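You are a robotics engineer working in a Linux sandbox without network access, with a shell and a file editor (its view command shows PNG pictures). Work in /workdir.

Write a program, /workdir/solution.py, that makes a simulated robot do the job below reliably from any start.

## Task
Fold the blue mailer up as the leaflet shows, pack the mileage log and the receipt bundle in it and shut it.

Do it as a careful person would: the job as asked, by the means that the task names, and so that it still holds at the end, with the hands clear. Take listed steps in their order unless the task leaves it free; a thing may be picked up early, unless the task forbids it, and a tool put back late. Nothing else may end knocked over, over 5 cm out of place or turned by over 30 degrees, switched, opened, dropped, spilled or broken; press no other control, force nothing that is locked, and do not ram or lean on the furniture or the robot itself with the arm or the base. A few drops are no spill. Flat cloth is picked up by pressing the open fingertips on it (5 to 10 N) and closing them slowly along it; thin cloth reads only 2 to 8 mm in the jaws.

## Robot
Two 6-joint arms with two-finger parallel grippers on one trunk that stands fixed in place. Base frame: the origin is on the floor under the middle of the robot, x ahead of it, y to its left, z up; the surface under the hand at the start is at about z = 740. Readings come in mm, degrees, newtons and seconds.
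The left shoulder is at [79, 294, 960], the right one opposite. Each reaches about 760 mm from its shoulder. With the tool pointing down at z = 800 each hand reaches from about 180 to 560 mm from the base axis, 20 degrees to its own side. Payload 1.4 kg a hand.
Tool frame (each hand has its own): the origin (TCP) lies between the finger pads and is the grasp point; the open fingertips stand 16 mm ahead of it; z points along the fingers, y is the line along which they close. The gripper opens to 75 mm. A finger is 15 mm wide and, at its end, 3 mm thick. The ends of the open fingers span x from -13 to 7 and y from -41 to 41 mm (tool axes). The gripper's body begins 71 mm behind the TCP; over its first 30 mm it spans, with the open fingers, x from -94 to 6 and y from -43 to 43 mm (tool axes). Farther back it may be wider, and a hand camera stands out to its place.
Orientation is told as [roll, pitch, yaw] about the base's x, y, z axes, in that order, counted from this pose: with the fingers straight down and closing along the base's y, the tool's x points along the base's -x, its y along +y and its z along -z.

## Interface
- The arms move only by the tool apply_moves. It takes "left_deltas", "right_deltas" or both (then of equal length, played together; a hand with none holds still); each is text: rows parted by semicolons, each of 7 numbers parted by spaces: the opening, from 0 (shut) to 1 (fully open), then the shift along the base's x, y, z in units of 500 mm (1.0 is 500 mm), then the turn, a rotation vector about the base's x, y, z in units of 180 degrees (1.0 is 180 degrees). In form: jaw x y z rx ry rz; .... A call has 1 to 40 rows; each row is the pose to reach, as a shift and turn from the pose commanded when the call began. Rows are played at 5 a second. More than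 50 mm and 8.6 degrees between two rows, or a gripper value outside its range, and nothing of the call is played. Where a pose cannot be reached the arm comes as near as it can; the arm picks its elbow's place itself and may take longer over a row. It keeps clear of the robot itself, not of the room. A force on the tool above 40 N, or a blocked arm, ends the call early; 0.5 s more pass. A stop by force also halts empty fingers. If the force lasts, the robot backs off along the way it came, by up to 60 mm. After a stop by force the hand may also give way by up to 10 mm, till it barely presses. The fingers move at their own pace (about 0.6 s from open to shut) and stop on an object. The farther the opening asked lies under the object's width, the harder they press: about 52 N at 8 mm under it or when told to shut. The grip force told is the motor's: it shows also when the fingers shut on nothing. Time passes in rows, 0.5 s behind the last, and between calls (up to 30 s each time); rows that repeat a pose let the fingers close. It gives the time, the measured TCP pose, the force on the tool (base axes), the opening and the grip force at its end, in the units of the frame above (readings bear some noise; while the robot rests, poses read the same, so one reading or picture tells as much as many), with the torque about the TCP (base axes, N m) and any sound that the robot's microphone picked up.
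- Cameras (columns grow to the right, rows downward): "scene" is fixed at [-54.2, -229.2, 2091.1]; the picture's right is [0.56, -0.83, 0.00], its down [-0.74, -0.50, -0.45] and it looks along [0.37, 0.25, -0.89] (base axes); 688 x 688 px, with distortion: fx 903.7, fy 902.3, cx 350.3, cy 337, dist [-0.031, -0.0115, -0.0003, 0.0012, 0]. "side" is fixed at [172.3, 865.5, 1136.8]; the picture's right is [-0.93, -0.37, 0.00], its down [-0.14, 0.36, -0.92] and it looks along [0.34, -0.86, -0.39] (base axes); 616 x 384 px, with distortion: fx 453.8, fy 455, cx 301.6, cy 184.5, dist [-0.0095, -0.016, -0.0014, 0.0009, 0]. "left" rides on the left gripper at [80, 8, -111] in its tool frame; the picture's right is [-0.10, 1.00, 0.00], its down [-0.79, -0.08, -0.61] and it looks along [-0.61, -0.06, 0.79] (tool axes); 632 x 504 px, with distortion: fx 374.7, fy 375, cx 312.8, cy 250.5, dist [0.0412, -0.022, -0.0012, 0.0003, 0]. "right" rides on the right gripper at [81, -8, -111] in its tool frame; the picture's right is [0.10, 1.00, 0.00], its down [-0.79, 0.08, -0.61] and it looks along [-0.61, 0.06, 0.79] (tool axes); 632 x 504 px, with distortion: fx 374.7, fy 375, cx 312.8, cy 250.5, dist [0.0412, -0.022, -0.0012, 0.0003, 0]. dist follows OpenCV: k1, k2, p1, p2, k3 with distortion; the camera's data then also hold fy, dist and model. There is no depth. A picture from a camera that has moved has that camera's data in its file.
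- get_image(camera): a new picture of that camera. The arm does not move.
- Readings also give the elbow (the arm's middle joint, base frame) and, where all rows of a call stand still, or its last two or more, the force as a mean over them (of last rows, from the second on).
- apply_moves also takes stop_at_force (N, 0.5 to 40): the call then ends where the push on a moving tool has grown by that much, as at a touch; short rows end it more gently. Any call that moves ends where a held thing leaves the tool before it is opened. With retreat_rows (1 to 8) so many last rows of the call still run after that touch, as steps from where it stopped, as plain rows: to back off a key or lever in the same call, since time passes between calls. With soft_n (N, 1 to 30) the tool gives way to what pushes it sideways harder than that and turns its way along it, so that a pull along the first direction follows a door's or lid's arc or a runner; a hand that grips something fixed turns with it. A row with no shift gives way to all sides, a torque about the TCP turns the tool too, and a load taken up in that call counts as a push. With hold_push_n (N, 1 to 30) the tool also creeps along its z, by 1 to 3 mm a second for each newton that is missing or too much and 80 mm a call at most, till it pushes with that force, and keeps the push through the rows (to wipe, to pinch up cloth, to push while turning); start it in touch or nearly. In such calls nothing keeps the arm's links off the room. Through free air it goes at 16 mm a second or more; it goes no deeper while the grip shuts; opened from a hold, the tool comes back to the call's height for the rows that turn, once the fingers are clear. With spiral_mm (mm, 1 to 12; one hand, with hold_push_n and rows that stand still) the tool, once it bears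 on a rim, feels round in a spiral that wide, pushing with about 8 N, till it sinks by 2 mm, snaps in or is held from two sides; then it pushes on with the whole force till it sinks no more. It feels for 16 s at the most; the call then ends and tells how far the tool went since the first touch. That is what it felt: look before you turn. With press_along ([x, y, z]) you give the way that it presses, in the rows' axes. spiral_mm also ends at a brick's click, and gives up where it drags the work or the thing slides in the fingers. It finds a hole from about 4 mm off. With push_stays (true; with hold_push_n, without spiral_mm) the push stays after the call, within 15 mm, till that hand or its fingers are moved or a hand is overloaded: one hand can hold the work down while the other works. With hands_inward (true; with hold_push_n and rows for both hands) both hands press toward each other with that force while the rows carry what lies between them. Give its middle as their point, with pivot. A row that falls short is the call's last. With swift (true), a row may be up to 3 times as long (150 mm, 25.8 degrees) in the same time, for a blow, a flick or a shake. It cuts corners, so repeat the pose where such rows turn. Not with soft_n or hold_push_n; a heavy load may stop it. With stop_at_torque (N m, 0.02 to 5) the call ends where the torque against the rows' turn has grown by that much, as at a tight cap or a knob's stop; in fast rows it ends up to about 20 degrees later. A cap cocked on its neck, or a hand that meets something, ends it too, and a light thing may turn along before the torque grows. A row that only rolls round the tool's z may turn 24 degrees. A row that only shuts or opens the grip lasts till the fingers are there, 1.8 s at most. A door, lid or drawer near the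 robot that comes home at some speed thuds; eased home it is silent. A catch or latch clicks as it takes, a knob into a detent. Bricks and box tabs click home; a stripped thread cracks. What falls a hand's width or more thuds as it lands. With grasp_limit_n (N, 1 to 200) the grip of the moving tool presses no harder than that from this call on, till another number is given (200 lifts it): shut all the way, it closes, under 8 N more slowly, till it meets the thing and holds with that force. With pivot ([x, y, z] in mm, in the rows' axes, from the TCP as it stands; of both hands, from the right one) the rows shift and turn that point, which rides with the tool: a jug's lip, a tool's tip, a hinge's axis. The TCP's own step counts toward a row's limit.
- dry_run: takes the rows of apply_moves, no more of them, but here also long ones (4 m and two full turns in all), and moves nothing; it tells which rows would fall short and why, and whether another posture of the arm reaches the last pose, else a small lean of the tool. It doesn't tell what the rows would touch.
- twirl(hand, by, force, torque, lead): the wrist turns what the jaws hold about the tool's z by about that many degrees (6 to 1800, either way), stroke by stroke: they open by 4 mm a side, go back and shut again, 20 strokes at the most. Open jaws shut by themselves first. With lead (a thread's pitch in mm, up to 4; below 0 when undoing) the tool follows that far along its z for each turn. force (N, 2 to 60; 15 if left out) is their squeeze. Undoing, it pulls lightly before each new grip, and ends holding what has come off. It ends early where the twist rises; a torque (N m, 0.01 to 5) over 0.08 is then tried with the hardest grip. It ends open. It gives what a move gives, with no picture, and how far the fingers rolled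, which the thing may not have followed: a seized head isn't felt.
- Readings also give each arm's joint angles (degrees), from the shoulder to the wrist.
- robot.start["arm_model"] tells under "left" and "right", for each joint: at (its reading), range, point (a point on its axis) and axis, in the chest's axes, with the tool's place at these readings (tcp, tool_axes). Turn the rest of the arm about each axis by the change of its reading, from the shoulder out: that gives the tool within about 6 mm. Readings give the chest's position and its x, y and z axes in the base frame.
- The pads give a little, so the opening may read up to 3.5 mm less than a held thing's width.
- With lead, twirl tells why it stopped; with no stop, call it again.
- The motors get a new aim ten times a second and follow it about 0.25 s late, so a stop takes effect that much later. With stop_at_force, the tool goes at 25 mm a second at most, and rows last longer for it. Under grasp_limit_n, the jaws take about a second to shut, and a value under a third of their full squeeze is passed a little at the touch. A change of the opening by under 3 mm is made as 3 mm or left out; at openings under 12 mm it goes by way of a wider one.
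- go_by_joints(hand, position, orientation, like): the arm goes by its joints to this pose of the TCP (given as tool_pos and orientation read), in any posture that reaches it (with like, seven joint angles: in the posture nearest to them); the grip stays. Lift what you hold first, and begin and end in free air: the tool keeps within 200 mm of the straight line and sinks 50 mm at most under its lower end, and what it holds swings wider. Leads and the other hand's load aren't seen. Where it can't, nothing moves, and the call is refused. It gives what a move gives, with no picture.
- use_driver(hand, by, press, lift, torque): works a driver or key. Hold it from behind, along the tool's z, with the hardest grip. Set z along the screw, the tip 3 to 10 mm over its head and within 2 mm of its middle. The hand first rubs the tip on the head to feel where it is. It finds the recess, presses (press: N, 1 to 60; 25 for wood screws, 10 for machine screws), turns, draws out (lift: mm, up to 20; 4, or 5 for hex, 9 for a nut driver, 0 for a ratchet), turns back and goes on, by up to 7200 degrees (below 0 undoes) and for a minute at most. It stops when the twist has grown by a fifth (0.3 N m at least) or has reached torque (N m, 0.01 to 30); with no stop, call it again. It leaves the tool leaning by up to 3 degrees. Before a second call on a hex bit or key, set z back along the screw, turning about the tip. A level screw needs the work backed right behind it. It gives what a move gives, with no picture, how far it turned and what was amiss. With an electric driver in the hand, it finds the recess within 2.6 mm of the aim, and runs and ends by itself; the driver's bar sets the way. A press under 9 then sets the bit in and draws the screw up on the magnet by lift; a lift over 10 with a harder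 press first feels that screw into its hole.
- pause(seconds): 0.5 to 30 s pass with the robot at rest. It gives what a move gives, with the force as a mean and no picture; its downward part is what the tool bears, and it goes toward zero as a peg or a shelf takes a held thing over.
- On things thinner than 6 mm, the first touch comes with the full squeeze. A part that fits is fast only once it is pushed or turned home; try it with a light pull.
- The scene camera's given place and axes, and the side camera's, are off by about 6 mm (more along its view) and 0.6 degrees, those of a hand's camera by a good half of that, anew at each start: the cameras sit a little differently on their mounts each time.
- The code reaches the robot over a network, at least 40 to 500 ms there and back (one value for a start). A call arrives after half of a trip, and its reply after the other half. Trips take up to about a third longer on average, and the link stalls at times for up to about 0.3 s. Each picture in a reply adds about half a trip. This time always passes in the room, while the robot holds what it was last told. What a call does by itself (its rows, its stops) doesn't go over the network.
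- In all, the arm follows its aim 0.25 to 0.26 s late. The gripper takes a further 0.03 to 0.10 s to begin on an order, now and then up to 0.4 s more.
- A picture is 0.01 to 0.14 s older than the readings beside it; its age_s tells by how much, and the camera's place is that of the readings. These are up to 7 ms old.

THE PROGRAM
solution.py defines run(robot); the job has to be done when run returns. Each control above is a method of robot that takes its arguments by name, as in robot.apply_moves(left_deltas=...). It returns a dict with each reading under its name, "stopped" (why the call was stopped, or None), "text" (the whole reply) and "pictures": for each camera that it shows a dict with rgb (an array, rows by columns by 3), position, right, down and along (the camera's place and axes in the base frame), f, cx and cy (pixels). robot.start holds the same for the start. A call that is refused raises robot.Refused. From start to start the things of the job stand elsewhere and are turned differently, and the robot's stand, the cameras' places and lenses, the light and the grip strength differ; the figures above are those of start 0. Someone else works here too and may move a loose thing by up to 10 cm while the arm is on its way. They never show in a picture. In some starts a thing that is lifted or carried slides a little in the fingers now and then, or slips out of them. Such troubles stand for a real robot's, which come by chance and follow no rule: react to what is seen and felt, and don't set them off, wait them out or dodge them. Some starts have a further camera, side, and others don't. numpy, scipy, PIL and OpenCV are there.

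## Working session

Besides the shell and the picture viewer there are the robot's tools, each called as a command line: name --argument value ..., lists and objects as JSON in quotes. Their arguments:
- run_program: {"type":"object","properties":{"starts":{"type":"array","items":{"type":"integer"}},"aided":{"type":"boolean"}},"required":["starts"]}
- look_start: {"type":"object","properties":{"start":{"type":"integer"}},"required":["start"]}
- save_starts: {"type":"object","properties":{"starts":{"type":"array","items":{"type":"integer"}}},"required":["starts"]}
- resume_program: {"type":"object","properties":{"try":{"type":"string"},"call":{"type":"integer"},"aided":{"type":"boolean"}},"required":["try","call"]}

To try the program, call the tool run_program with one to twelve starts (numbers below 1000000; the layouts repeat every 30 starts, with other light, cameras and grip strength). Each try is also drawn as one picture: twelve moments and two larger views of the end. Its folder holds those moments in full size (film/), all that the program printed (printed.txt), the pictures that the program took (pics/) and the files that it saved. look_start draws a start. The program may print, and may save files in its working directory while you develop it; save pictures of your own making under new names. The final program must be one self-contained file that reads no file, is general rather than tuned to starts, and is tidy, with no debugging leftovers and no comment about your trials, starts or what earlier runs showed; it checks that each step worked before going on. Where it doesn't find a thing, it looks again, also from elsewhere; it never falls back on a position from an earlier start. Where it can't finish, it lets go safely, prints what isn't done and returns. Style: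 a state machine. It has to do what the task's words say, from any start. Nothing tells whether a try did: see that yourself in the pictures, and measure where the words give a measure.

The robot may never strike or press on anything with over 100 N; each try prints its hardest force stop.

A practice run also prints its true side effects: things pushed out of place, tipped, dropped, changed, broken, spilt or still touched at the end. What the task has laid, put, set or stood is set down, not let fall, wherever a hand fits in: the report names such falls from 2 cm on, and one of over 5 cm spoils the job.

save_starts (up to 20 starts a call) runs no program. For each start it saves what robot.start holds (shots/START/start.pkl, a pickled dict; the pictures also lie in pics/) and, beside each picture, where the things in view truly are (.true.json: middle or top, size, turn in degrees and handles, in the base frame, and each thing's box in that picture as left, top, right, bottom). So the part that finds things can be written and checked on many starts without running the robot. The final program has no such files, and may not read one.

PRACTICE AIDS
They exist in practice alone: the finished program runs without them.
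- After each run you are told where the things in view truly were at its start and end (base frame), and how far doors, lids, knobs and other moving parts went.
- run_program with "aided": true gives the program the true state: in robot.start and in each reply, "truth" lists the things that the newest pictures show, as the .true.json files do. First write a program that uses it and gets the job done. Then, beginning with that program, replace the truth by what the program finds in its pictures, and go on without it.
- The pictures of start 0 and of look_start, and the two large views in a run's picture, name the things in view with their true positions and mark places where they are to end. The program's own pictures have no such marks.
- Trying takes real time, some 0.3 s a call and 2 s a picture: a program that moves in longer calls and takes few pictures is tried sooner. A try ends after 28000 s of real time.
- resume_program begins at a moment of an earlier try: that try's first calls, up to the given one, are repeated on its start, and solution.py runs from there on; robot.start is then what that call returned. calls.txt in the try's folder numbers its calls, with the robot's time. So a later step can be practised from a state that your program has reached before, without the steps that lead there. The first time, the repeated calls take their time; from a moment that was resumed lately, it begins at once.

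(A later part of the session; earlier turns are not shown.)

run_program --starts '[0,7,10,13,21,27]' --aided true

```text
start 0: the program ran to its end; ended at 728 s after 329 calls; force stops 0; side effects: none; picture: runs/086_start0/film.png
truly, at the start (base frame, mm): blue mailer middle [359.0, 214.0, 741.0], turned -68.0 degrees; mileage log middle [499.0, -200.0, 752.0], turned -160.0 degrees; blue mailer inside top [362.0, 215.0, 743.0], turned -68.0 degrees; receipt bundle middle [471.0, -104.0, 752.0], turned -169.0 degrees; blue mailer front wall middle [291.0, 186.0, 741.0], turned to 0.0 degrees (shut 90.0, open 0.0); blue mailer back wall middle [427.0, 242.0, 741.0], turned to -0.0 degrees (shut 90.0, open 0.0); blue mailer right outer wall middle [401.0, 111.0, 741.0], turned to -0.0 degrees (shut 90.0, open 0.0); blue mailer right front ear middle [330.0, 94.0, 741.0], turned to -0.0 degrees (shut 90.0, open 0.0); blue mailer left outer wall middle [316.0, 316.0, 741.0], turned to -0.0 degrees (shut 90.0, open 0.0); blue mailer right back ear middle [464.0, 149.0, 741.0], turned to 0.0 degrees (shut 90.0, open 0.0); blue mailer left front ear middle [254.0, 278.0, 741.0], turned to -0.0 degrees (shut 90.0, open 0.0); blue mailer right wall top middle [413.0, 82.0, 741.0], turned to -0.0 degrees (shut 90.0, open 0.0); blue mailer left back ear middle [388.0, 333.0, 741.0], turned to 0.0 degrees (shut 90.0, open 0.0); blue mailer left wall top middle [305.0, 345.0, 741.0], turned to -0.0 degrees (shut 90.0, open 0.0); blue mailer right inner wall middle [424.0, 55.0, 741.0], turned to -0.0 degrees (shut 90.0, open 0.0); blue mailer lid middle [494.0, 269.0, 741.0], turned to -0.0 degrees (shut 90.0, open 0.0)
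truly, at the end (base frame, mm): blue mailer middle [375.0, 109.0, 741.0], turned -96.0 degrees; mileage log middle [384.0, 107.0, 751.0], turned -97.0 degrees; blue mailer inside top [379.0, 108.0, 743.0], turned -96.0 degrees; receipt bundle middle [384.0, 108.0, 767.0], turned -98.0 degrees; blue mailer left wall top middle [383.0, 189.0, 796.0], turned to 90.9 degrees (shut 90.0, open 0.0); blue mailer left front ear middle [356.0, 191.0, 768.0], turned to 89.4 degrees (shut 90.0, open 0.0); blue mailer left outer wall middle [383.0, 192.0, 769.0], turned to 89.5 degrees (shut 90.0, open 0.0); blue mailer left inner wall middle [382.0, 185.0, 770.0], turned to 88.3 degrees (shut 90.0, open 0.0); blue mailer left lid wing middle [383.0, 179.0, 775.0], turned to 93.1 degrees (shut 90.0, open 0.0); blue mailer left back ear middle [408.0, 186.0, 767.0], turned to 89.4 degrees (shut 90.0, open 0.0); blue mailer front wall middle [328.0, 114.0, 769.0], turned to 89.1 degrees (shut 90.0, open 0.0); blue mailer tuck flap middle [331.0, 113.0, 768.0], turned to 88.0 degrees (shut 90.0, open 0.0); blue mailer lid middle [375.0, 109.0, 794.0], turned to 91.5 degrees (shut 90.0, open 0.0); blue mailer back wall middle [420.0, 104.0, 769.0], turned to 91.4 degrees (shut 90.0, open 0.0); records tray middle [485.0, -152.0, 745.0], turned -164.0 degrees; blue mailer right wall top middle [367.0, 29.0, 796.0], turned to 94.8 degrees (shut 90.0, open 0.0)
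truly, parts that move: blue mailer front wall turns from 90 (shut) to 0 (open) degrees: 0 at the start, 0 to 116.6 on the way, 89.1 at the end; blue mailer back wall turns from 90 (shut) to 0 (open) degrees: -0 at the start, -0.3 to 151.7 on the way, 91.4 at the end; blue mailer right outer wall turns from 90 (shut) to 0 (open) degrees: -0 at the start, -3 to 90.4 on the way, 89.5 at the end; blue mailer right front ear turns from 90 (shut) to 0 (open) degrees: -0 at the start, -0 to 155.4 on the way, 89.4 at the end; blue mailer left outer wall turns from 90 (shut) to 0 (open) degrees: -0 at the start, -1.6 to 90.5 on the way, 89.5 at the end; blue mailer right back ear turns from 90 (shut) to 0 (open) degrees: 0 at the start, -48.3 to 154.7 on the way, 89.4 at the end; blue mailer left front ear turns from 90 (shut) to 0 (open) degrees: -0 at the start, -0.5 to 157.7 on the way, 89.4 at the end; blue mailer right wall top turns from 90 (shut) to 0 (open) degrees: -0 at the start, -0 to 99.3 on the way, 94.8 at the end

start 7: the program ran to its end; ended at 728 s after 324 calls; force stops 0; side effects: none; picture: runs/086_start7/film.png
truly, at the start (base frame, mm): blue mailer middle [392.0, 230.0, 741.0], turned -62.0 degrees; mileage log middle [460.0, -196.0, 752.0], turned -175.0 degrees; blue mailer inside top [395.0, 232.0, 743.0], turned -62.0 degrees; receipt bundle middle [458.0, -96.0, 752.0], turned 176.0 degrees; blue mailer front wall middle [327.0, 196.0, 741.0], turned to 0.0 degrees (shut 90.0, open 0.0); blue mailer right front ear middle [375.0, 108.0, 741.0], turned to -0.0 degrees (shut 90.0, open 0.0); blue mailer left front ear middle [281.0, 285.0, 741.0], turned to -0.0 degrees (shut 90.0, open 0.0); blue mailer right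 outer wall middle [444.0, 132.0, 741.0], turned to -0.0 degrees (shut 90.0, open 0.0); blue mailer left outer wall middle [340.0, 328.0, 741.0], turned to -0.0 degrees (shut 90.0, open 0.0); blue mailer right wall top middle [458.0, 105.0, 741.0], turned to -0.0 degrees (shut 90.0, open 0.0); blue mailer back wall middle [458.0, 265.0, 741.0], turned to -0.0 degrees (shut 90.0, open 0.0); blue mailer left wall top middle [326.0, 356.0, 741.0], turned to -0.0 degrees (shut 90.0, open 0.0); blue mailer right inner wall middle [472.0, 78.0, 741.0], turned to -0.0 degrees (shut 90.0, open 0.0); blue mailer right back ear middle [503.0, 176.0, 741.0], turned to 0.0 degrees (shut 90.0, open 0.0); blue mailer left inner wall middle [312.0, 382.0, 741.0], turned to -0.0 degrees (shut 90.0, open 0.0); blue mailer left back ear middle [409.0, 353.0, 741.0], turned to 0.0 degrees (shut 90.0, open 0.0)
truly, at the end (base frame, mm): blue mailer middle [347.0, 119.0, 741.0], turned -90.0 degrees; mileage log middle [356.0, 118.0, 751.0], turned -88.0 degrees; blue mailer inside top [351.0, 119.0, 743.0], turned -90.0 degrees; receipt bundle middle [356.0, 118.0, 767.0], turned -89.0 degrees; blue mailer left wall top middle [347.0, 199.0, 797.0], turned to 90.3 degrees (shut 90.0, open 0.0); blue mailer left front ear middle [320.0, 199.0, 768.0], turned to 89.4 degrees (shut 90.0, open 0.0); blue mailer left outer wall middle [347.0, 202.0, 769.0], turned to 89.5 degrees (shut 90.0, open 0.0); blue mailer left inner wall middle [347.0, 195.0, 770.0], turned to 89.0 degrees (shut 90.0, open 0.0); blue mailer left lid wing middle [348.0, 190.0, 775.0], turned to 93.7 degrees (shut 90.0, open 0.0); blue mailer left back ear middle [373.0, 199.0, 767.0], turned to 89.4 degrees (shut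 90.0, open 0.0); blue mailer lid middle [348.0, 119.0, 794.0], turned to 91.5 degrees (shut 90.0, open 0.0); blue mailer front wall middle [301.0, 119.0, 769.0], turned to 89.1 degrees (shut 90.0, open 0.0); blue mailer tuck flap middle [304.0, 119.0, 768.0], turned to 88.0 degrees (shut 90.0, open 0.0); blue mailer back wall middle [393.0, 119.0, 769.0], turned to 91.4 degrees (shut 90.0, open 0.0); records tray middle [459.0, -146.0, 745.0], turned -179.0 degrees; blue mailer right wall top middle [348.0, 39.0, 796.0], turned to 94.8 degrees (shut 90.0, open 0.0)
truly, parts that move: blue mailer front wall turns from 90 (shut) to 0 (open) degrees: 0 at the start, 0 to 116.1 on the way, 89.1 at the end; blue mailer right front ear turns from 90 (shut) to 0 (open) degrees: -0 at the start, -0.4 to 154.3 on the way, 89.4 at the end; blue mailer left front ear turns from 90 (shut) to 0 (open) degrees: -0 at the start, -0 to 156.2 on the way, 89.4 at the end; blue mailer right outer wall turns from 90 (shut) to 0 (open) degrees: -0 at the start, -1.1 to 90.4 on the way, 89.5 at the end; blue mailer left outer wall turns from 90 (shut) to 0 (open) degrees: -0 at the start, -1.8 to 90.5 on the way, 89.5 at the end; blue mailer right wall top turns from 90 (shut) to 0 (open) degrees: -0 at the start, -0 to 99.3 on the way, 94.8 at the end; blue mailer back wall turns from 90 (shut) to 0 (open) degrees: -0 at the start, -0.4 to 152.4 on the way, 91.4 at the end; blue mailer left wall top turns from 90 (shut) to 0 (open) degrees: -0 at the start, -5.3 to 99.2 on the way, 90.3 at the end

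start 10: the program ran to its end; ended at 335 s after 136 calls; force stops 0; side effects: records box right side is still touched; picture: runs/086_start10/film.png
truly, at the start (base frame, mm): blue mailer middle [243.0, 183.0, 741.0], turned -57.0 degrees; mileage log middle [364.0, -192.0, 752.0], turned -113.0 degrees; blue mailer inside top [246.0, 185.0, 743.0], turned -57.0 degrees; receipt bundle middle [274.0, -148.0, 752.0], turned -122.0 degrees; blue mailer lid middle [366.0, 263.0, 741.0], turned to -0.0 degrees (shut 90.0, open 0.0); blue mailer back wall middle [305.0, 223.0, 741.0], turned to -0.0 degrees (shut 90.0, open 0.0); blue mailer tuck flap middle [424.0, 300.0, 741.0], turned to -0.0 degrees (shut 90.0, open 0.0); blue mailer left lid wing middle [316.0, 340.0, 741.0], turned to 0.0 degrees (shut 90.0, open 0.0); blue mailer right lid wing middle [416.0, 186.0, 741.0], turned to 0.0 degrees (shut 90.0, open 0.0); blue mailer left back ear middle [249.0, 306.0, 741.0], turned to 0.0 degrees (shut 90.0, open 0.0); blue mailer right back ear middle [358.0, 139.0, 741.0], turned to 0.0 degrees (shut 90.0, open 0.0); blue mailer left outer wall middle [183.0, 276.0, 741.0], turned to -0.0 degrees (shut 90.0, open 0.0); blue mailer right outer wall middle [303.0, 90.0, 741.0], turned to -0.0 degrees (shut 90.0, open 0.0); blue mailer left wall top middle [166.0, 302.0, 741.0], turned to -0.0 degrees (shut 90.0, open 0.0); blue mailer right wall top middle [320.0, 64.0, 741.0], turned to -0.0 degrees (shut 90.0, open 0.0); blue mailer left inner wall middle [150.0, 327.0, 741.0], turned to -0.0 degrees (shut 90.0, open 0.0)
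truly, at the end (base frame, mm): blue mailer middle [242.0, 185.0, 742.0], turned -57.0 degrees; mileage log middle [364.0, -192.0, 752.0], turned -113.0 degrees; blue mailer inside top [245.0, 187.0, 743.0], turned -57.0 degrees; receipt bundle middle [274.0, -148.0, 752.0], turned -122.0 degrees; blue mailer right outer wall middle [302.0, 91.0, 741.0], turned to -0.0 degrees (shut 90.0, open 0.0); blue mailer right back ear middle [357.0, 140.0, 742.0], turned to 0.0 degrees (shut 90.0, open 0.0); blue mailer right wall top middle [318.0, 65.0, 741.0], turned to 0.1 degrees (shut 90.0, open 0.0); blue mailer right inner wall middle [334.0, 40.0, 742.0], turned to -0.0 degrees (shut 90.0, open 0.0); blue mailer back wall middle [304.0, 225.0, 741.0], turned to 0.0 degrees (shut 90.0, open 0.0); blue mailer lid middle [365.0, 264.0, 742.0], turned to 0.0 degrees (shut 90.0, open 0.0); blue mailer right front ear middle [235.0, 62.0, 742.0], turned to -0.0 degrees (shut 90.0, open 0.0); blue mailer right lid wing middle [414.0, 187.0, 742.0], turned to 0.0 degrees (shut 90.0, open 0.0); blue mailer left lid wing middle [315.0, 341.0, 742.0], turned to 0.1 degrees (shut 90.0, open 0.0); blue mailer left back ear middle [249.0, 308.0, 742.0], turned to 0.1 degrees (shut 90.0, open 0.0); blue mailer tuck flap middle [423.0, 301.0, 742.0], turned to -0.0 degrees (shut 90.0, open 0.0); blue mailer front wall middle [180.0, 145.0, 742.0], turned to 0.2 degrees (shut 90.0, open 0.0)
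truly, parts that move: blue mailer lid turns from 90 (shut) to 0 (open) degrees: -0 at the start, -0 to -0 on the way, 0 at the end; blue mailer back wall turns from 90 (shut) to 0 (open) degrees: -0 at the start, -0 to -0 on the way, 0 at the end; blue mailer tuck flap turns from 90 (shut) to 0 (open) degrees: -0 at the start, -0 to -0 on the way, -0 at the end; blue mailer left lid wing turns from 90 (shut) to 0 (open) degrees: 0 at the start, 0 to 0.1 on the way, 0.1 at the end; blue mailer right lid wing turns from 90 (shut) to 0 (open) degrees: 0 at the start, 0 to 0 on the way, 0 at the end; blue mailer left back ear turns from 90 (shut) to 0 (open) degrees: 0 at the start, 0 to 0.1 on the way, 0.1 at the end; blue mailer right back ear turns from 90 (shut) to 0 (open) degrees: 0 at the start, 0 to 0 on the way, 0 at the end; blue mailer left outer wall turns from 90 (shut) to 0 (open) degrees: -0 at the start, -0 to 0.1 on the way, 0.1 at the end

start 13: the program ran to its end; ended at 725 s after 325 calls; force stops 0; side effects: none; picture: runs/086_start13/film.png
truly, at the start (base frame, mm): blue mailer middle [295.0, 96.0, 741.0], turned -113.0 degrees; mileage log middle [427.0, -276.0, 752.0], turned 10.0 degrees; blue mailer inside top [298.0, 94.0, 743.0], turned -113.0 degrees; receipt bundle middle [438.0, -375.0, 752.0], turned 1.0 degrees; blue mailer right outer wall middle [251.0, -6.0, 741.0], turned to -0.0 degrees (shut 90.0, open 0.0); blue mailer right wall top middle [239.0, -35.0, 741.0], turned to -0.0 degrees (shut 90.0, open 0.0); blue mailer right back ear middle [322.0, -25.0, 741.0], turned to 0.0 degrees (shut 90.0, open 0.0); blue mailer right front ear middle [189.0, 33.0, 741.0], turned to -0.0 degrees (shut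 90.0, open 0.0); blue mailer back wall middle [363.0, 66.0, 741.0], turned to -0.0 degrees (shut 90.0, open 0.0); blue mailer front wall middle [227.0, 125.0, 741.0], turned to 0.0 degrees (shut 90.0, open 0.0); blue mailer right inner wall middle [227.0, -62.0, 741.0], turned to -0.0 degrees (shut 90.0, open 0.0); blue mailer right lid wing middle [393.0, -46.0, 741.0], turned to 0.0 degrees (shut 90.0, open 0.0); blue mailer lid middle [429.0, 38.0, 741.0], turned to -0.0 degrees (shut 90.0, open 0.0); blue mailer left outer wall middle [339.0, 198.0, 741.0], turned to -0.0 degrees (shut 90.0, open 0.0); blue mailer left back ear middle [401.0, 159.0, 741.0], turned to 0.0 degrees (shut 90.0, open 0.0); blue mailer left front ear middle [268.0, 216.0, 741.0], turned to -0.0 degrees (shut 90.0, open 0.0)
truly, at the end (base frame, mm): blue mailer middle [334.0, 123.0, 741.0], turned -90.0 degrees; mileage log middle [346.0, 124.0, 751.0], turned 88.0 degrees; blue mailer inside top [338.0, 123.0, 743.0], turned -90.0 degrees; receipt bundle middle [433.0, -372.0, 752.0], turned 8.0 degrees; records tray middle [432.0, -326.0, 745.0], turned 6.0 degrees; blue mailer left wall top middle [334.0, 204.0, 796.0], turned to 93.4 degrees (shut 90.0, open 0.0); blue mailer left front ear middle [307.0, 203.0, 768.0], turned to 89.4 degrees (shut 90.0, open 0.0); blue mailer left outer wall middle [334.0, 207.0, 769.0], turned to 89.5 degrees (shut 90.0, open 0.0); blue mailer left inner wall middle [334.0, 200.0, 769.0], turned to 85.8 degrees (shut 90.0, open 0.0); blue mailer left lid wing middle [335.0, 194.0, 775.0], turned to 94.1 degrees (shut 90.0, open 0.0); blue mailer left back ear middle [360.0, 203.0, 767.0], turned to 89.4 degrees (shut 90.0, open 0.0); blue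 mailer lid middle [334.0, 123.0, 794.0], turned to 91.5 degrees (shut 90.0, open 0.0); blue mailer front wall middle [287.0, 123.0, 769.0], turned to 89.1 degrees (shut 90.0, open 0.0); blue mailer tuck flap middle [290.0, 123.0, 768.0], turned to 88.0 degrees (shut 90.0, open 0.0); blue mailer back wall middle [380.0, 123.0, 769.0], turned to 91.4 degrees (shut 90.0, open 0.0); blue mailer right wall top middle [334.0, 43.0, 796.0], turned to 94.6 degrees (shut 90.0, open 0.0)
truly, parts that move: blue mailer right outer wall turns from 90 (shut) to 0 (open) degrees: -0 at the start, -0.6 to 90.4 on the way, 89.5 at the end; blue mailer right wall top turns from 90 (shut) to 0 (open) degrees: -0 at the start, -0 to 99.2 on the way, 94.6 at the end; blue mailer right back ear turns from 90 (shut) to 0 (open) degrees: 0 at the start, -56.3 to 154.4 on the way, 89.4 at the end; blue mailer right front ear turns from 90 (shut) to 0 (open) degrees: -0 at the start, -0 to 157.8 on the way, 89.4 at the end; blue mailer back wall turns from 90 (shut) to 0 (open) degrees: -0 at the start, -0.4 to 154.1 on the way, 91.4 at the end; blue mailer front wall turns from 90 (shut) to 0 (open) degrees: 0 at the start, 0 to 115.8 on the way, 89.1 at the end; blue mailer right inner wall turns from 90 (shut) to 0 (open) degrees: -0 at the start, -0.2 to 110.1 on the way, 84.6 at the end; blue mailer right lid wing turns from 90 (shut) to 0 (open) degrees: 0 at the start, 0 to 159.3 on the way, 94.1 at the end

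start 21: the program ran to its end; ended at 320 s after 135 calls; force stops 0; side effects: records box right side is still touched; records box right roll is still touched; picture: runs/086_start21/film.png
truly, at the start (base frame, mm): blue mailer middle [259.0, 240.0, 741.0], turned -75.0 degrees; mileage log middle [419.0, -141.0, 752.0], turned 174.0 degrees; blue mailer inside top [262.0, 241.0, 743.0], turned -75.0 degrees; receipt bundle middle [437.0, -43.0, 752.0], turned 165.0 degrees; blue mailer back wall middle [330.0, 259.0, 741.0], turned to -0.0 degrees (shut 90.0, open 0.0); blue mailer left back ear middle [303.0, 355.0, 741.0], turned to 0.0 degrees (shut 90.0, open 0.0); blue mailer left outer wall middle [230.0, 347.0, 741.0], turned to -0.0 degrees (shut 90.0, open 0.0); blue mailer front wall middle [187.0, 221.0, 741.0], turned to 0.0 degrees (shut 90.0, open 0.0); blue mailer left wall top middle [222.0, 377.0, 741.0], turned to -0.0 degrees (shut 90.0, open 0.0); blue mailer left front ear middle [163.0, 318.0, 741.0], turned to -0.0 degrees (shut 90.0, open 0.0); blue mailer lid middle [400.0, 278.0, 741.0], turned to -0.0 degrees (shut 90.0, open 0.0); blue mailer left lid wing middle [376.0, 366.0, 741.0], turned to 0.0 degrees (shut 90.0, open 0.0); blue mailer left inner wall middle [214.0, 406.0, 741.0], turned to -0.0 degrees (shut 90.0, open 0.0); blue mailer right back ear middle [354.0, 162.0, 741.0], turned to 0.0 degrees (shut 90.0, open 0.0); blue mailer right outer wall middle [287.0, 132.0, 741.0], turned to -0.0 degrees (shut 90.0, open 0.0); blue mailer right front ear middle [214.0, 124.0, 741.0], turned to -0.0 degrees (shut 90.0, open 0.0)
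truly, at the end (base frame, mm): blue mailer middle [258.0, 240.0, 742.0], turned -75.0 degrees; mileage log middle [419.0, -141.0, 752.0], turned 174.0 degrees; blue mailer inside top [262.0, 241.0, 743.0], turned -75.0 degrees; receipt bundle middle [437.0, -43.0, 752.0], turned 165.0 degrees; blue mailer right wall top middle [295.0, 103.0, 741.0], turned to 0.1 degrees (shut 90.0, open 0.0); blue mailer right outer wall middle [287.0, 133.0, 741.0], turned to -0.0 degrees (shut 90.0, open 0.0); blue mailer right inner wall middle [303.0, 74.0, 742.0], turned to 0.0 degrees (shut 90.0, open 0.0); blue mailer right back ear middle [354.0, 162.0, 742.0], turned to 0.0 degrees (shut 90.0, open 0.0); blue mailer back wall middle [330.0, 259.0, 742.0], turned to 0.0 degrees (shut 90.0, open 0.0); blue mailer right front ear middle [214.0, 125.0, 742.0], turned to -0.0 degrees (shut 90.0, open 0.0); blue mailer lid middle [400.0, 278.0, 742.0], turned to -0.0 degrees (shut 90.0, open 0.0); blue mailer right lid wing middle [423.0, 189.0, 742.0], turned to -0.0 degrees (shut 90.0, open 0.0); blue mailer left back ear middle [302.0, 355.0, 742.0], turned to 0.0 degrees (shut 90.0, open 0.0); blue mailer left lid wing middle [376.0, 367.0, 742.0], turned to -0.0 degrees (shut 90.0, open 0.0); blue mailer tuck flap middle [466.0, 296.0, 742.0], turned to 0.0 degrees (shut 90.0, open 0.0); blue mailer front wall middle [187.0, 221.0, 742.0], turned to 0.0 degrees (shut 90.0, open 0.0)
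truly, parts that move: blue mailer back wall turns from 90 (shut) to 0 (open) degrees: -0 at the start, -0 to -0 on the way, 0 at the end; blue mailer left back ear turns from 90 (shut) to 0 (open) degrees: 0 at the start, 0 to 0 on the way, 0 at the end; blue mailer left outer wall turns from 90 (shut) to 0 (open) degrees: -0 at the start, -0 to -0 on the way, 0 at the end; blue mailer front wall turns from 90 (shut) to 0 (open) degrees: 0 at the start, 0 to 0 on the way, 0 at the end; blue mailer left wall top turns from 90 (shut) to 0 (open) degrees: -0 at the start, -0 to -0 on the way, -0 at the end; blue mailer left front ear turns from 90 (shut) to 0 (open) degrees: -0 at the start, -0 to -0 on the way, 0 at the end; blue mailer lid turns from 90 (shut) to 0 (open) degrees: -0 at the start, -0 to -0 on the way, -0 at the end; blue mailer left lid wing turns from 90 (shut) to 0 (open) degrees: 0 at the start, 0 to 0 on the way, -0 at the end

start 27: the program ran to its end; ended at 741 s after 335 calls; force stops 0; side effects: none; picture: runs/086_start27/film.png
truly, at the start (base frame, mm): blue mailer middle [377.0, 93.0, 741.0], turned -98.0 degrees; mileage log middle [536.0, -284.0, 752.0], turned -127.0 degrees; blue mailer inside top [381.0, 93.0, 743.0], turned -98.0 degrees; receipt bundle middle [461.0, -219.0, 752.0], turned -136.0 degrees; blue mailer front wall middle [304.0, 103.0, 741.0], turned to 0.0 degrees (shut 90.0, open 0.0); blue mailer right front ear middle [292.0, 4.0, 741.0], turned to -0.0 degrees (shut 90.0, open 0.0); blue mailer right outer wall middle [362.0, -17.0, 741.0], turned to -0.0 degrees (shut 90.0, open 0.0); blue mailer left front ear middle [319.0, 202.0, 741.0], turned to -0.0 degrees (shut 90.0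, open 0.0); blue mailer back wall middle [451.0, 83.0, 741.0], turned to -0.0 degrees (shut 90.0, open 0.0); blue mailer left outer wall middle [392.0, 203.0, 741.0], turned to -0.0 degrees (shut 90.0, open 0.0); blue mailer right wall top middle [358.0, -47.0, 741.0], turned to -0.0 degrees (shut 90.0, open 0.0); blue mailer right back ear middle [436.0, -15.0, 741.0], turned to 0.0 degrees (shut 90.0, open 0.0); blue mailer left wall top middle [396.0, 234.0, 741.0], turned to -0.0 degrees (shut 90.0, open 0.0); blue mailer right inner wall middle [354.0, -77.0, 741.0], turned to -0.0 degrees (shut 90.0, open 0.0); blue mailer left back ear middle [462.0, 183.0, 741.0], turned to 0.0 degrees (shut 90.0, open 0.0); blue mailer left inner wall middle [400.0, 264.0, 741.0], turned to -0.0 degrees (shut 90.0, open 0.0)
truly, at the end (base frame, mm): blue mailer middle [337.0, 125.0, 741.0], turned -91.0 degrees; mileage log middle [348.0, 115.0, 751.0], turned -89.0 degrees; blue mailer inside top [341.0, 125.0, 743.0], turned -91.0 degrees; receipt bundle middle [350.0, 123.0, 767.0], turned -89.0 degrees; blue mailer left wall top middle [338.0, 205.0, 796.0], turned to 93.3 degrees (shut 90.0, open 0.0); blue mailer left front ear middle [311.0, 206.0, 768.0], turned to 89.4 degrees (shut 90.0, open 0.0); blue mailer left outer wall middle [338.0, 208.0, 769.0], turned to 89.5 degrees (shut 90.0, open 0.0); blue mailer left inner wall middle [338.0, 201.0, 769.0], turned to 86.0 degrees (shut 90.0, open 0.0); blue mailer left lid wing middle [340.0, 197.0, 775.0], turned to 90.9 degrees (shut 90.0, open 0.0); blue mailer left back ear middle [364.0, 204.0, 767.0], turned to 89.4 degrees (shut 90.0, open 0.0); blue mailer lid middle [337.0, 125.0, 794.0], turned to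 91.5 degrees (shut 90.0, open 0.0); blue mailer front wall middle [290.0, 126.0, 769.0], turned to 89.1 degrees (shut 90.0, open 0.0); blue mailer tuck flap middle [293.0, 126.0, 768.0], turned to 88.0 degrees (shut 90.0, open 0.0); records tray middle [499.0, -251.0, 745.0], turned -131.0 degrees; blue mailer back wall middle [383.0, 124.0, 769.0], turned to 91.4 degrees (shut 90.0, open 0.0); blue mailer right wall top middle [335.0, 45.0, 796.0], turned to 94.3 degrees (shut 90.0, open 0.0)
truly, parts that move: blue mailer front wall turns from 90 (shut) to 0 (open) degrees: 0 at the start, -1.9 to 118 on the way, 89.1 at the end; blue mailer right front ear turns from 90 (shut) to 0 (open) degrees: -0 at the start, -0 to 155.7 on the way, 89.4 at the end; blue mailer right outer wall turns from 90 (shut) to 0 (open) degrees: -0 at the start, -2.5 to 90.4 on the way, 89.5 at the end; blue mailer left front ear turns from 90 (shut) to 0 (open) degrees: -0 at the start, -0.5 to 157 on the way, 89.4 at the end; blue mailer back wall turns from 90 (shut) to 0 (open) degrees: -0 at the start, -0.5 to 153.8 on the way, 91.4 at the end; blue mailer left outer wall turns from 90 (shut) to 0 (open) degrees: -0 at the start, -2.1 to 90.5 on the way, 89.5 at the end; blue mailer right wall top turns from 90 (shut) to 0 (open) degrees: -0 at the start, -0 to 99 on the way, 94.3 at the end; blue mailer right back ear turns from 90 (shut) to 0 (open) degrees: 0 at the start, -60.3 to 153.4 on the way, 89.4 at the end
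```

```bash
cd /workdir; export S='s/\.0([],])/\1/g'; W=200 ./lg | grep -v '^  look\|^  File\|^    \|^Traceback\|^begin='
```

```text
/workdir/runs/086_start0
[begin] t=44 box [359, 214, 741] 22 tilt 0 
[take] t=64 box [352, 116, 947] 54 tilt 5 
[hand_over] t=83 box [348, 120, 948] 56 tilt 5 
[back_wall] t=123 box [400, 20, 1152] 94 tilt 62 bw=91 lbe=-25 rbe=-25
[front_wall] t=177 box [366, 159, 741] 0 tilt 0 fw=90 bw=79 lbe=-20 rbe=-22
[left_ears] t=223 box [366, 159, 741] 0 tilt 0 fw=90 bw=72 lfe=92 lbe=86 rbe=-22
[left_raise] t=259 box [372, 158, 741] -1 tilt 0 fw=91 bw=90 l=1 lfe=92 lwt=1 liw=1 rbe=-22
   >> 285.2 ['stopped in row 1 (left hand): the held thing left the tool; the commanded pose is now the measured one']
   >> 296.3 ['heard: click']
[left_roll] t=305 box [374, 157, 742] -1 tilt 0 fw=91 bw=89 lfe=89 lbe=89 low=90 lwt=95 liw=84 row=1
[swap] t=332 box [365, 248, 742] -23 tilt 0 fw=91 bw=89 lfe=89 lbe=89 low=90 lwt=93 liw=88 rbe=-22
[right_ears] t=379 box [366, 248, 741] -22 tilt 0 fw=90 bw=89 lfe=90 lbe=90 low=90 lwt=93 liw=87 rfe=91 rbe=90
[right_raise] t=407 box [369, 148, 741] 0 tilt 0 fw=90 bw=89 lfe=90 lbe=90 low=90 lwt=91 liw=89 rfe=91 riw=1
   >> 465.9 ['heard: click']
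[right_roll] t=494 box [356, 114, 742] -2 tilt 0 fw=90 bw=89 lfe=89 lbe=89 low=90 lwt=91 liw=88 rwt=95
[pack_log] t=526 box [354, 113, 742] -2 tilt 0 fw=89 bw=89 l=-2 lfe=89 lbe=89 low=90 lwt=91 liw=88 rwt=95
[pack_bundle] t=557 box [354, 113, 741] -2 tilt 0 fw=89 bw=89 l=-2 lfe=89 lbe=89 low=90 lwt=91 liw=88 rwt=95
[right_wing] t=597 box [353, 113, 742] -2 tilt 0 bw=90 lfe=89 lbe=89 low=90 lwt=91 liw=88 rbe=89 rlw=92 rwt=95
[tuck] t=621 box [352, 112, 742] -2 tilt 0 fw=90 bw=90 tf=52 lfe=89 lbe=89 llw=1 low=90 lwt=91 liw=88 rlw=92 rwt=95
[left_wing] t=665 box [353, 112, 741] -3 tilt 0 fw=90 tf=51 lbe=89 llw=93 lwt=91 rfe=89 rbe=89 rlw=92 row=90 rwt=95 riw=84
[shut] t=728 box [375, 109, 741] -6 tilt 0 fw=89 bw=91 l=92 tf=88 lfe=89 lbe=89 llw=93 low=90 lwt=91 liw=88 rwt=95
/workdir/runs/086_start10
[begin] t=43 box [243, 183, 741] 33 tilt 0 
[take] t=65 box [241, 185, 742] 33 tilt 0 
[hand_over] t=86 box [241, 185, 742] 33 tilt 0 
[back_wall] t=129 box [241, 185, 742] 33 tilt 0 
[front_wall] t=184 box [241, 185, 741] 33 tilt 0 
[left_ears] t=233 box [241, 185, 741] 33 tilt 0 
[left_raise] t=270 box [241, 185, 742] 33 tilt 0 
[FAILED left_roll] t=334 box [242, 185, 742] 33 tilt 0 
core.Trouble: the left wall does not lock

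/workdir/runs/086_start13
[begin] t=44 box [295, 96, 741] -23 tilt 0 
[take] t=68 box [349, 121, 950] 55 tilt 5 
[hand_over] t=88 box [346, 125, 950] 56 tilt 5 
[back_wall] t=128 box [407, 22, 1151] 94 tilt 63 bw=92 lbe=-30 rbe=-30
[front_wall] t=182 box [364, 169, 741] 0 tilt 0 fw=90 bw=81 l=-1 lbe=-24 rbe=-28
[left_ears] t=228 box [364, 169, 741] 0 tilt 0 fw=90 bw=75 lfe=92 lbe=91 rbe=-28
[left_raise] t=264 box [371, 164, 741] 0 tilt 0 fw=88 bw=91 liw=1 rbe=-27
   >> 286.6 ['stopped in row 1 (left hand): the held thing left the tool; the commanded pose is now the measured one']
   >> 292.4 ['heard: click']
[left_roll] t=301 box [371, 163, 742] 0 tilt 0 fw=88 bw=90 lfe=89 lbe=89 low=90 lwt=95 liw=84
[swap] t=327 box [365, 253, 742] -21 tilt 0 fw=88 bw=90 l=-1 lfe=89 lbe=89 low=90 lwt=95 liw=86
[right_ears] t=374 box [365, 254, 742] -21 tilt 0 fw=90 bw=90 l=-1 lfe=89 lbe=89 low=90 lwt=95 liw=85 rfe=92 rbe=90
[right_raise] t=407 box [367, 158, 742] 1 tilt 0 fw=90 bw=90 lfe=90 lbe=90 low=90 lwt=93 liw=88 rfe=92 rwt=1 riw=1
   >> 439.4 ['stopped in row 3 (right hand): the held thing left the tool; the commanded pose is now the measured one']
   >> 448.8 ['stopped in row 1 (right hand): the held thing left the tool; the commanded pose is now the measured one']
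   >> 450.0 ['stopped in row 1 (right hand): the held thing left the tool; the commanded pose is now the measured one']
   >> 456.8 ['heard: click']
[right_roll] t=486 box [352, 119, 741] 0 tilt 0 fw=90 bw=90 lfe=89 lbe=89 low=90 lwt=94 liw=86 rwt=95
[pack_log] t=516 box [349, 119, 741] 0 tilt 0 fw=89 bw=89 l=-2 lfe=89 lbe=89 low=90 lwt=93 liw=86 rwt=95
   >> 526.6 ['stopped in row 6 (right hand): the held thing left the tool; the commanded pose is now the measured one']
[pack_bundle] t=547 box [349, 119, 741] 0 tilt 0 fw=89 bw=89 l=-2 lfe=89 lbe=89 low=90 lwt=93 liw=86 rwt=95
[right_wing] t=586 box [347, 118, 742] -1 tilt 0 bw=90 lfe=89 lbe=89 low=90 lwt=93 liw=86 rbe=89 rlw=94 rwt=95
[tuck] t=611 box [348, 117, 742] -1 tilt 0 fw=90 bw=90 tf=46 lfe=89 lbe=89 low=90 lwt=93 liw=86 rlw=94 rwt=95
[left_wing] t=657 box [347, 117, 741] -1 tilt 0 fw=90 lbe=89 llw=94 low=90 lwt=93 rfe=89 rbe=89 rlw=94 row=90 rwt=95 riw=85
[shut] t=725 box [334, 123, 741] 0 tilt 0 fw=89 bw=91 l=92 tf=88 lfe=89 lbe=89 llw=94 low=90 lwt=93 liw=86 rwt=95
/workdir/runs/086_start21
[begin] t=44 box [259, 240, 741] 15 tilt 0 
[take] t=62 box [258, 240, 741] 15 tilt 0 
[hand_over] t=81 box [258, 240, 741] 15 tilt 0 
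[back_wall] t=123 box [258, 240, 741] 15 tilt 0 
[front_wall] t=176 box [258, 240, 742] 15 tilt 0 
[left_ears] t=223 box [258, 240, 742] 15 tilt 0 
[left_raise] t=260 box [258, 240, 742] 15 tilt 0 
[FAILED left_roll] t=320 box [258, 240, 742] 15 tilt 0 
core.Trouble: the left wall does not lock

/workdir/runs/086_start27
[begin] t=44 box [377, 93, 741] -8 tilt 0 
[take] t=83 box [346, 114, 947] 54 tilt 5 
[hand_over] t=102 box [344, 120, 948] 56 tilt 5 fw=-2
[back_wall] t=142 box [404, 15, 1153] 93 tilt 63 fw=-1 bw=89 lbe=-35 rbe=-34
[front_wall] t=196 box [367, 165, 741] 0 tilt 0 fw=90 bw=78 lbe=-25 rbe=-30
[left_ears] t=243 box [367, 164, 741] 0 tilt 0 fw=90 bw=76 lfe=92 lbe=92 rbe=-30
[left_raise] t=278 box [372, 156, 741] -1 tilt 0 fw=89 bw=88 l=1 lfe=92 liw=1 rbe=-30
   >> 307.8 ['stopped in row 2 (left hand): the held thing left the tool; the commanded pose is now the measured one']
   >> 313.1 ['heard: click']
[left_roll] t=322 box [372, 157, 742] -1 tilt 0 fw=89 bw=89 lfe=89 lbe=89 low=90 lwt=95 liw=85
[swap] t=347 box [370, 250, 742] -22 tilt 0 fw=89 bw=89 lfe=90 lbe=90 low=90 lwt=92 liw=88 rbe=-30
[right_ears] t=393 box [370, 251, 741] -21 tilt 0 fw=90 bw=89 lfe=90 lbe=90 low=90 lwt=92 liw=88 rfe=91 rbe=90
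[right_raise] t=421 box [371, 151, 742] 0 tilt 0 fw=90 bw=89 lfe=90 lbe=90 low=90 lwt=91 liw=90 rfe=91 riw=1
   >> 459.9 ['stopped in row 2 (right hand): the held thing left the tool; the commanded pose is now the measured one']
   >> 461.6 ['stopped in row 2 (right hand): the held thing left the tool; the commanded pose is now the measured one']
   >> 483.2 ['heard: click']
[right_roll] t=512 box [352, 117, 741] -1 tilt 0 fw=90 bw=89 l=-1 lfe=89 lbe=89 low=90 lwt=93 liw=86 rwt=94
[pack_log] t=541 box [349, 117, 741] -2 tilt 0 fw=89 bw=89 l=-2 lfe=89 lbe=89 low=90 lwt=93 liw=86 rwt=94
[pack_bundle] t=570 box [349, 117, 741] -2 tilt 0 fw=89 bw=89 l=-1 lfe=89 lbe=89 low=90 lwt=93 liw=86 rwt=94
[right_wing] t=609 box [349, 116, 742] -2 tilt 0 bw=90 l=-1 lfe=89 lbe=89 low=90 lwt=93 liw=86 rbe=89 rlw=90 rwt=94
[tuck] t=635 box [349, 116, 742] -2 tilt 0 fw=90 bw=90 l=-1 tf=67 lfe=89 lbe=89 llw=1 low=90 lwt=93 liw=86 rlw=90 rwt=94
[left_wing] t=679 box [347, 116, 741] -2 tilt 0 fw=90 tf=67 lbe=89 llw=91 lwt=93 rfe=89 rbe=89 rlw=90 row=90 rwt=94 riw=85
[shut] t=740 box [337, 125, 741] -1 tilt 0 fw=89 bw=91 l=92 tf=88 lfe=89 lbe=89 llw=91 low=90 lwt=93 liw=86 rwt=94
/workdir/runs/086_start7
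[begin] t=45 box [392, 230, 741] 28 tilt 0 
[take] t=73 box [342, 120, 943] 54 tilt 5 
[hand_over] t=93 box [341, 123, 946] 56 tilt 6 
[back_wall] t=134 box [393, 22, 1152] 93 tilt 62 bw=91 lbe=-26 rbe=-26
[front_wall] t=188 box [359, 164, 742] 0 tilt 0 fw=89 bw=80 l=-1 lbe=-21 rbe=-25
[left_ears] t=236 box [359, 164, 741] 0 tilt 0 fw=89 bw=74 lfe=92 lbe=89 rbe=-25
[left_raise] t=272 box [368, 153, 741] -1 tilt 0 fw=87 bw=90 l=1 lfe=92 llw=1 liw=1 rbe=-25 row=3 rwt=3
   >> 300.1 ['stopped in row 2 (left hand): the held thing left the tool; the commanded pose is now the measured one']
   >> 301.2 ['stopped in row 1 (left hand): the held thing left the tool; the commanded pose is now the measured one']
   >> 306.9 ['heard: click']
[left_roll] t=316 box [368, 153, 742] -1 tilt 0 fw=87 bw=89 lfe=89 lbe=89 llw=1 low=90 lwt=95 liw=85 row=3 rwt=3
[swap] t=342 box [361, 248, 741] -23 tilt 0 fw=88 bw=89 lfe=89 lbe=89 llw=1 low=90 lwt=93 liw=88
[right_ears] t=389 box [362, 248, 741] -22 tilt 0 fw=90 bw=89 lfe=89 lbe=89 llw=1 low=90 lwt=93 liw=88 rfe=90 rbe=90
[right_raise] t=422 box [362, 150, 742] -1 tilt 0 fw=90 bw=89 lfe=90 lbe=90 llw=1 low=90 lwt=92 liw=89 rfe=90 rwt=1 riw=1
   >> 444.9 ['stopped in row 2 (right hand): the held thing left the tool; the commanded pose is now the measured one']
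   >> 455.9 ['stopped in row 2 (right hand): the held thing left the tool; the commanded pose is now the measured one']
   >> 456.5 ['stopped in row 1 (right hand): the held thing left the tool; the commanded pose is now the measured one']
   >> 462.8 ['heard: click']
[right_roll] t=492 box [350, 118, 742] -1 tilt 0 fw=90 bw=89 lfe=89 lbe=89 llw=1 low=90 lwt=90 liw=89 rwt=95
[pack_log] t=524 box [347, 118, 742] -1 tilt 0 fw=89 bw=89 l=-2 lfe=89 lbe=89 llw=1 low=90 lwt=90 liw=89 rwt=95
[pack_bundle] t=554 box [347, 118, 742] -1 tilt 0 fw=89 bw=89 l=-2 lfe=89 lbe=89 llw=1 low=90 lwt=90 liw=89 rwt=95
[right_wing] t=595 box [350, 117, 742] -1 tilt 0 bw=90 lfe=89 lbe=89 low=90 lwt=90 liw=89 rbe=89 rlw=94 rwt=95
[tuck] t=620 box [350, 117, 742] -1 tilt 0 fw=90 bw=90 tf=56 lfe=89 lbe=89 llw=2 low=90 lwt=90 liw=89 rlw=94 rwt=95
[left_wing] t=665 box [349, 119, 741] 0 tilt 0 fw=90 lbe=89 llw=94 low=90 lwt=90 rfe=89 rbe=89 rlw=92 row=90 rwt=95 riw=84
[shut] t=728 box [347, 119, 741] 0 tilt 0 fw=89 bw=91 l=92 tf=88 lfe=89 lbe=89 llw=94 low=90 lwt=90 liw=89 rwt=95
```

```bash
cd /workdir; for n in 10 21 27 7; do echo == $n; head -14 runs/086_start$n/log.txt | cut -c1-150; sed -n 20,48p runs/086_start$n/calls.txt | awk '{printf "%s:%s:%s ",$1,$2,substr($4,1,3)}'; echo; done; ls runs/086_start10/ | head -30 | tr '\n' ' '; cat dev/sheet.py
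```

```text
== 10
[begin] t=43 box [243.0, 183.0, 741.0] 33 tilt 0 
CP begin call 21 t 43.3
  look 9 left 50/85 at [246.1 179.8 741.5] 33 tilt 0  | TRUE box [243.0, 183.0, 741.0] 33 tilt 0 
[take] t=65 box [241.0, 185.0, 742.0] 33 tilt 0 
CP take call 30 t 64.8
  look 11 left 6/58 at [342.8 116.1 950.1] 56 tilt 6  | TRUE box [241.0, 185.0, 742.0] 33 tilt 0 
[hand_over] t=86 box [241.0, 185.0, 742.0] 33 tilt 0 
CP hand_over call 38 t 85.6
  look 13 scene 15/249 at [ 395.8   25.3 1156.1] 85 tilt 65  | TRUE box [241.0, 185.0, 742.0] 33 tilt 0 
  look 14 left 0/64 at [ 396.1   25.4 1155.9] 85 tilt 65  | TRUE box [241.0, 185.0, 742.0] 33 tilt 0 
[back_wall] t=129 box [241.0, 185.0, 742.0] 33 tilt 0 
CP back_wall call 58 t 128.9
  look 16 scene 17/283 at [423.5  41.6 978. ] 42 tilt 41 bw=96 lbe=-28 rbe=-28 | TRUE box [241.0, 185.0, 742.0] 33 tilt 0 
  look 17 scene 17/220 at [348.5 150.3 741.5] -4 tilt 0 fw=89 bw=79 lbe=-28 rbe=-28 | TRUE box [241.0, 185.0, 741.0] 33 tilt 0 
20:43.3:app 21:43.5:get 22:46.4:app 23:46.7:get 24:49.4:app 25:52.1:app 26:54.9:app 27:57.1:app 28:60.9:app 29:64.8:app 30:65.0:get 31:65.4:get 32:74.4:app 33:77.0:app 34:80.6:app 35:82.5:app 36:84.3:app 37:85.6:app 38:85.9:get 39:89.4:app 40:93.8:app 41:94.1:get 42:99.9:app 43:100.1:get 44:102.0:app 45:104.4:app 46:106.5:app 47:108.3:app 48:109.9:app 
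== 21
[begin] t=44 box [259.0, 240.0, 741.0] 15 tilt 0 
CP begin call 21 t 44.1
  look 9 left 90/90 at [254.8 236.7 741.5] 15 tilt 0  | TRUE box [259.0, 240.0, 741.0] 15 tilt 0 
[take] t=62 box [258.0, 240.0, 741.0] 15 tilt 0 
CP take call 29 t 61.8
  look 11 left 1/55 at [344.3 116.5 949.5] 55 tilt 5  | TRUE box [258.0, 240.0, 741.0] 15 tilt 0 
[hand_over] t=81 box [258.0, 240.0, 741.0] 15 tilt 0 
CP hand_over call 37 t 81.4
  look 13 scene 0/0 at [ 395.2   24.9 1153.9] 86 tilt 62  | TRUE box [258.0, 240.0, 741.0] 15 tilt 0 
  look 14 left 0/41 at [ 395.7   24.9 1154.1] 86 tilt 62  | TRUE box [258.0, 240.0, 741.0] 15 tilt 0 
[back_wall] t=123 box [258.0, 240.0, 741.0] 15 tilt 0 
CP back_wall call 57 t 122.6
  look 16 scene 25/309 at [429.5  40.9 977.7] 45 tilt 44 bw=85 lbe=-28 rbe=-28 | TRUE box [258.0, 240.0, 741.0] 15 tilt 0 
  look 17 scene 21/220 at [353.9 142.4 741.5] -4 tilt 0 fw=89 bw=69 lbe=-28 rbe=-30 | TRUE box [258.0, 240.0, 742.0] 15 tilt 0 
20:44.1:app 21:44.2:get 22:46.6:app 23:46.8:get 24:49.3:app 25:52.0:app 26:54.1:app 27:57.1:app 28:61.8:app 29:62.0:get 30:62.2:get 31:71.1:app 32:73.2:app 33:76.6:app 34:78.5:app 35:80.1:app 36:81.4:app 37:81.5:get 38:85.1:app 39:89.4:app 40:89.5:get 41:95.1:app 42:95.3:get 43:97.0:app 44:99.3:app 45:101.4:app 46:103.0:app 47:104.7:app 48:106.1:app 
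== 27
[begin] t=44 box [377.0, 93.0, 741.0] -8 tilt 0 
CP begin call 21 t 43.7
  look 9 left 97/97 at [369.7  93.7 741.5] -7 tilt 0  | TRUE box [377.0, 93.0, 741.0] -8 tilt 0 
[take] t=83 box [346.0, 114.0, 947.0] 54 tilt 5 
CP take call 36 t 83.3
  look 11 left 78/82 at [341.2 116.7 948.5] 55 tilt 5  | TRUE box [346.0, 114.0, 947.0] 54 tilt 5 
[hand_over] t=102 box [344.0, 120.0, 948.0] 56 tilt 5 fw=-2
CP hand_over call 44 t 102.3
  look 13 scene 229/230 at [ 396.6   19.1 1148.6] 87 tilt 63  | TRUE box [401.0, 19.0, 1151.0] 92 tilt 63 fw=-2
  look 14 left 53/67 at [ 398.5   20.  1150.1] 87 tilt 63  | TRUE box [401.0, 19.0, 1152.0] 92 tilt 63 fw=-2
[back_wall] t=142 box [404.0, 15.0, 1153.0] 93 tilt 63 fw=-1 bw=89 lbe=-35 rbe=-34
CP back_wall call 64 t 142.4
  look 16 scene 285/287 at [425.3  37.4 972.5] 44 tilt 43 bw=81 lbe=-34 rbe=-28 | TRUE box [429.0, 36.0, 973.0] 26 tilt 43 fw=-1 bw=81 lbe=-35 rbe=-34
  look 17 scene 124/128 at [359.6 165.8 741.5] 1 tilt 0 fw=91 bw=78 lbe=-34 rbe=-28 | TRUE box [367.0, 165.0, 741.0] 0 tilt 0 fw=90 bw=78 lbe=-25 rbe=
20:43.7:app 21:43.8:get 22:47.1:app 23:47.2:get 24:49.8:app 25:52.2:app 26:54.6:app 27:57.0:app 28:59.5:app 29:61.9:app 30:64.3:app 31:66.8:app 32:69.2:app 33:75.4:app 34:77.5:app 35:83.3:app 36:83.4:get 37:83.6:get 38:92.4:app 39:94.2:app 40:97.6:app 41:99.5:app 42:101.1:app 43:102.3:app 44:102.4:get 45:106.1:app 46:110.4:app 47:110.5:get 48:116.2:app 
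== 7
[begin] t=45 box [392.0, 230.0, 741.0] 28 tilt 0 
CP begin call 21 t 44.8
  look 9 left 87/87 at [391.7 231.  741.5] 29 tilt 0  | TRUE box [392.0, 230.0, 741.0] 28 tilt 0 
[take] t=73 box [342.0, 120.0, 943.0] 54 tilt 5 
CP take call 32 t 72.6
  look 11 left 65/66 at [344.2 119.  946.2] 55 tilt 5  | TRUE box [342.0, 120.0, 943.0] 54 tilt 5 
[hand_over] t=93 box [341.0, 123.0, 946.0] 56 tilt 6 
CP hand_over call 40 t 92.7
  look 13 scene 266/269 at [ 391.4   26.3 1148.3] 87 tilt 63  | TRUE box [386.0, 27.0, 1150.0] 93 tilt 62 
  look 14 left 50/56 at [ 391.4   26.4 1151.2] 87 tilt 63  | TRUE box [386.0, 27.0, 1151.0] 93 tilt 62 
[back_wall] t=134 box [393.0, 22.0, 1152.0] 93 tilt 62 bw=91 lbe=-26 rbe=-26
CP back_wall call 60 t 134.0
  look 16 scene 278/281 at [424.7  34.4 969.1] 44 tilt 44 bw=84 lbe=-26 rbe=-28 | TRUE box [420.0, 33.0, 969.0] 25 tilt 44 bw=84 lbe=-26 rbe=-26
  look 17 scene 191/211 at [360.7 165.5 741.5] 1 tilt 0 fw=89 bw=79 lbe=-25 rbe=-28 | TRUE box [359.0, 164.0, 742.0] 0 tilt 0 fw=89 bw=80 l=-1 lbe=-21
20:44.8:app 21:45.0:get 22:47.6:app 23:47.7:get 24:50.3:app 25:52.6:app 26:54.9:app 27:57.2:app 28:59.5:app 29:65.8:app 30:67.8:app 31:72.6:app 32:73.0:get 33:73.2:get 34:82.2:app 35:84.4:app 36:87.9:app 37:89.8:app 38:91.5:app 39:92.7:app 40:92.9:get 41:96.7:app 42:101.0:app 43:101.1:get 44:107.0:app 45:107.2:get 46:109.0:app 47:111.3:app 48:113.0:app 
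calls.txt film film.png log.txt pics printed.txt snap_001_scene.pkl snap_002_left.pkl snap_003_left.pkl snap_004_left.pkl snap_005_right.pkl snap_006_right.pkl snap_007_right.pkl snap_008_scene.pkl snap_009_left.pkl snap_010_scene.pkl snap_011_left.pkl snap_012_scene.pkl snap_013_scene.pkl snap_014_left.pkl snap_015_scene.pkl snap_016_scene.pkl snap_017_scene.pkl snap_018_scene.pkl snap_019_left.pkl snap_020_left.pkl snap_021_left.pkl snap_022_left.pkl snap_023_scene.pkl snap_024_scene.pkl import sys,glob,pickle,cv2,numpy as np,os
def sheet(run,cams=None,sel=None,cols=3,w=632,out='/workdir/pics/v.png',crop=True):
    sys.path.insert(0,'/workdir/dev'); from lib import camT,proj,ap,inv
    ims=[]
    for f in sorted(glob.glob(run+'/snap_*.pkl')):
        n=int(os.path.basename(f).split('_')[1]); 
        if sel and not(sel[0]<=n<=sel[1]): continue
        p=pickle.load(open(f,'rb'))
        if cams and p['cam'] not in cams: continue
        im=np.ascontiguousarray(p['rgb'][...,::-1]); h=int(w*.8)
        if p['cam'] in('left','right'): im=cv2.resize(im[::-1,::-1],(w,h),interpolation=cv2.INTER_AREA)
        else:
            c=np.array(p['truth']['blue mailer']['centre'])+[0,0,40] if 'blue mailer' in p['truth'] else np.array([320,130,780.])
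            Pc=ap(inv(camT(p)),c); u=proj(p,Pc); half=230*p['f']/Pc[2]; k=w/2/half
            im=cv2.warpAffine(im,np.array([[k,0,w/2-k*u[0]],[0,k,h/2-k*u[1]]]),(w,h),flags=cv2.INTER_CUBIC)
        im=np.ascontiguousarray(im)
        im=(255*(im/255.)**.8).astype(np.uint8)
        cv2.putText(im,f"{n} {p['cam']} {p['tag']}",(4,18),0,.55,(0,0,0),3);cv2.putText(im,f"{n} {p['cam']} {p['tag']}",(4,18),0,.55,(0,255,255),1)
        ims.append(im)
    while len(ims)%cols: ims.append(ims[0]*0)
    cv2.imwrite(out,np.vstack([np.hstack(ims[i:i+cols]) for i in range(0,len(ims),cols)]))
if __name__=='__main__':
    import argparse; a=argparse.ArgumentParser(); a.add_argument('-r',default=None); a.add_argument('-c',default=''); a.add_argument('-s',type=int,nargs=2); a.add_argument('-n',type=int,default=3); a.add_argument('-w',type=int,default=500)
    a=a.parse_args(); run=sorted(glob.glob('/workdir/runs/'+(a.r or '')+'*'))[-1]; print(run)
    sheet(run,a.c.split(',') if a.c else None,a.s,a.n,a.w)
```

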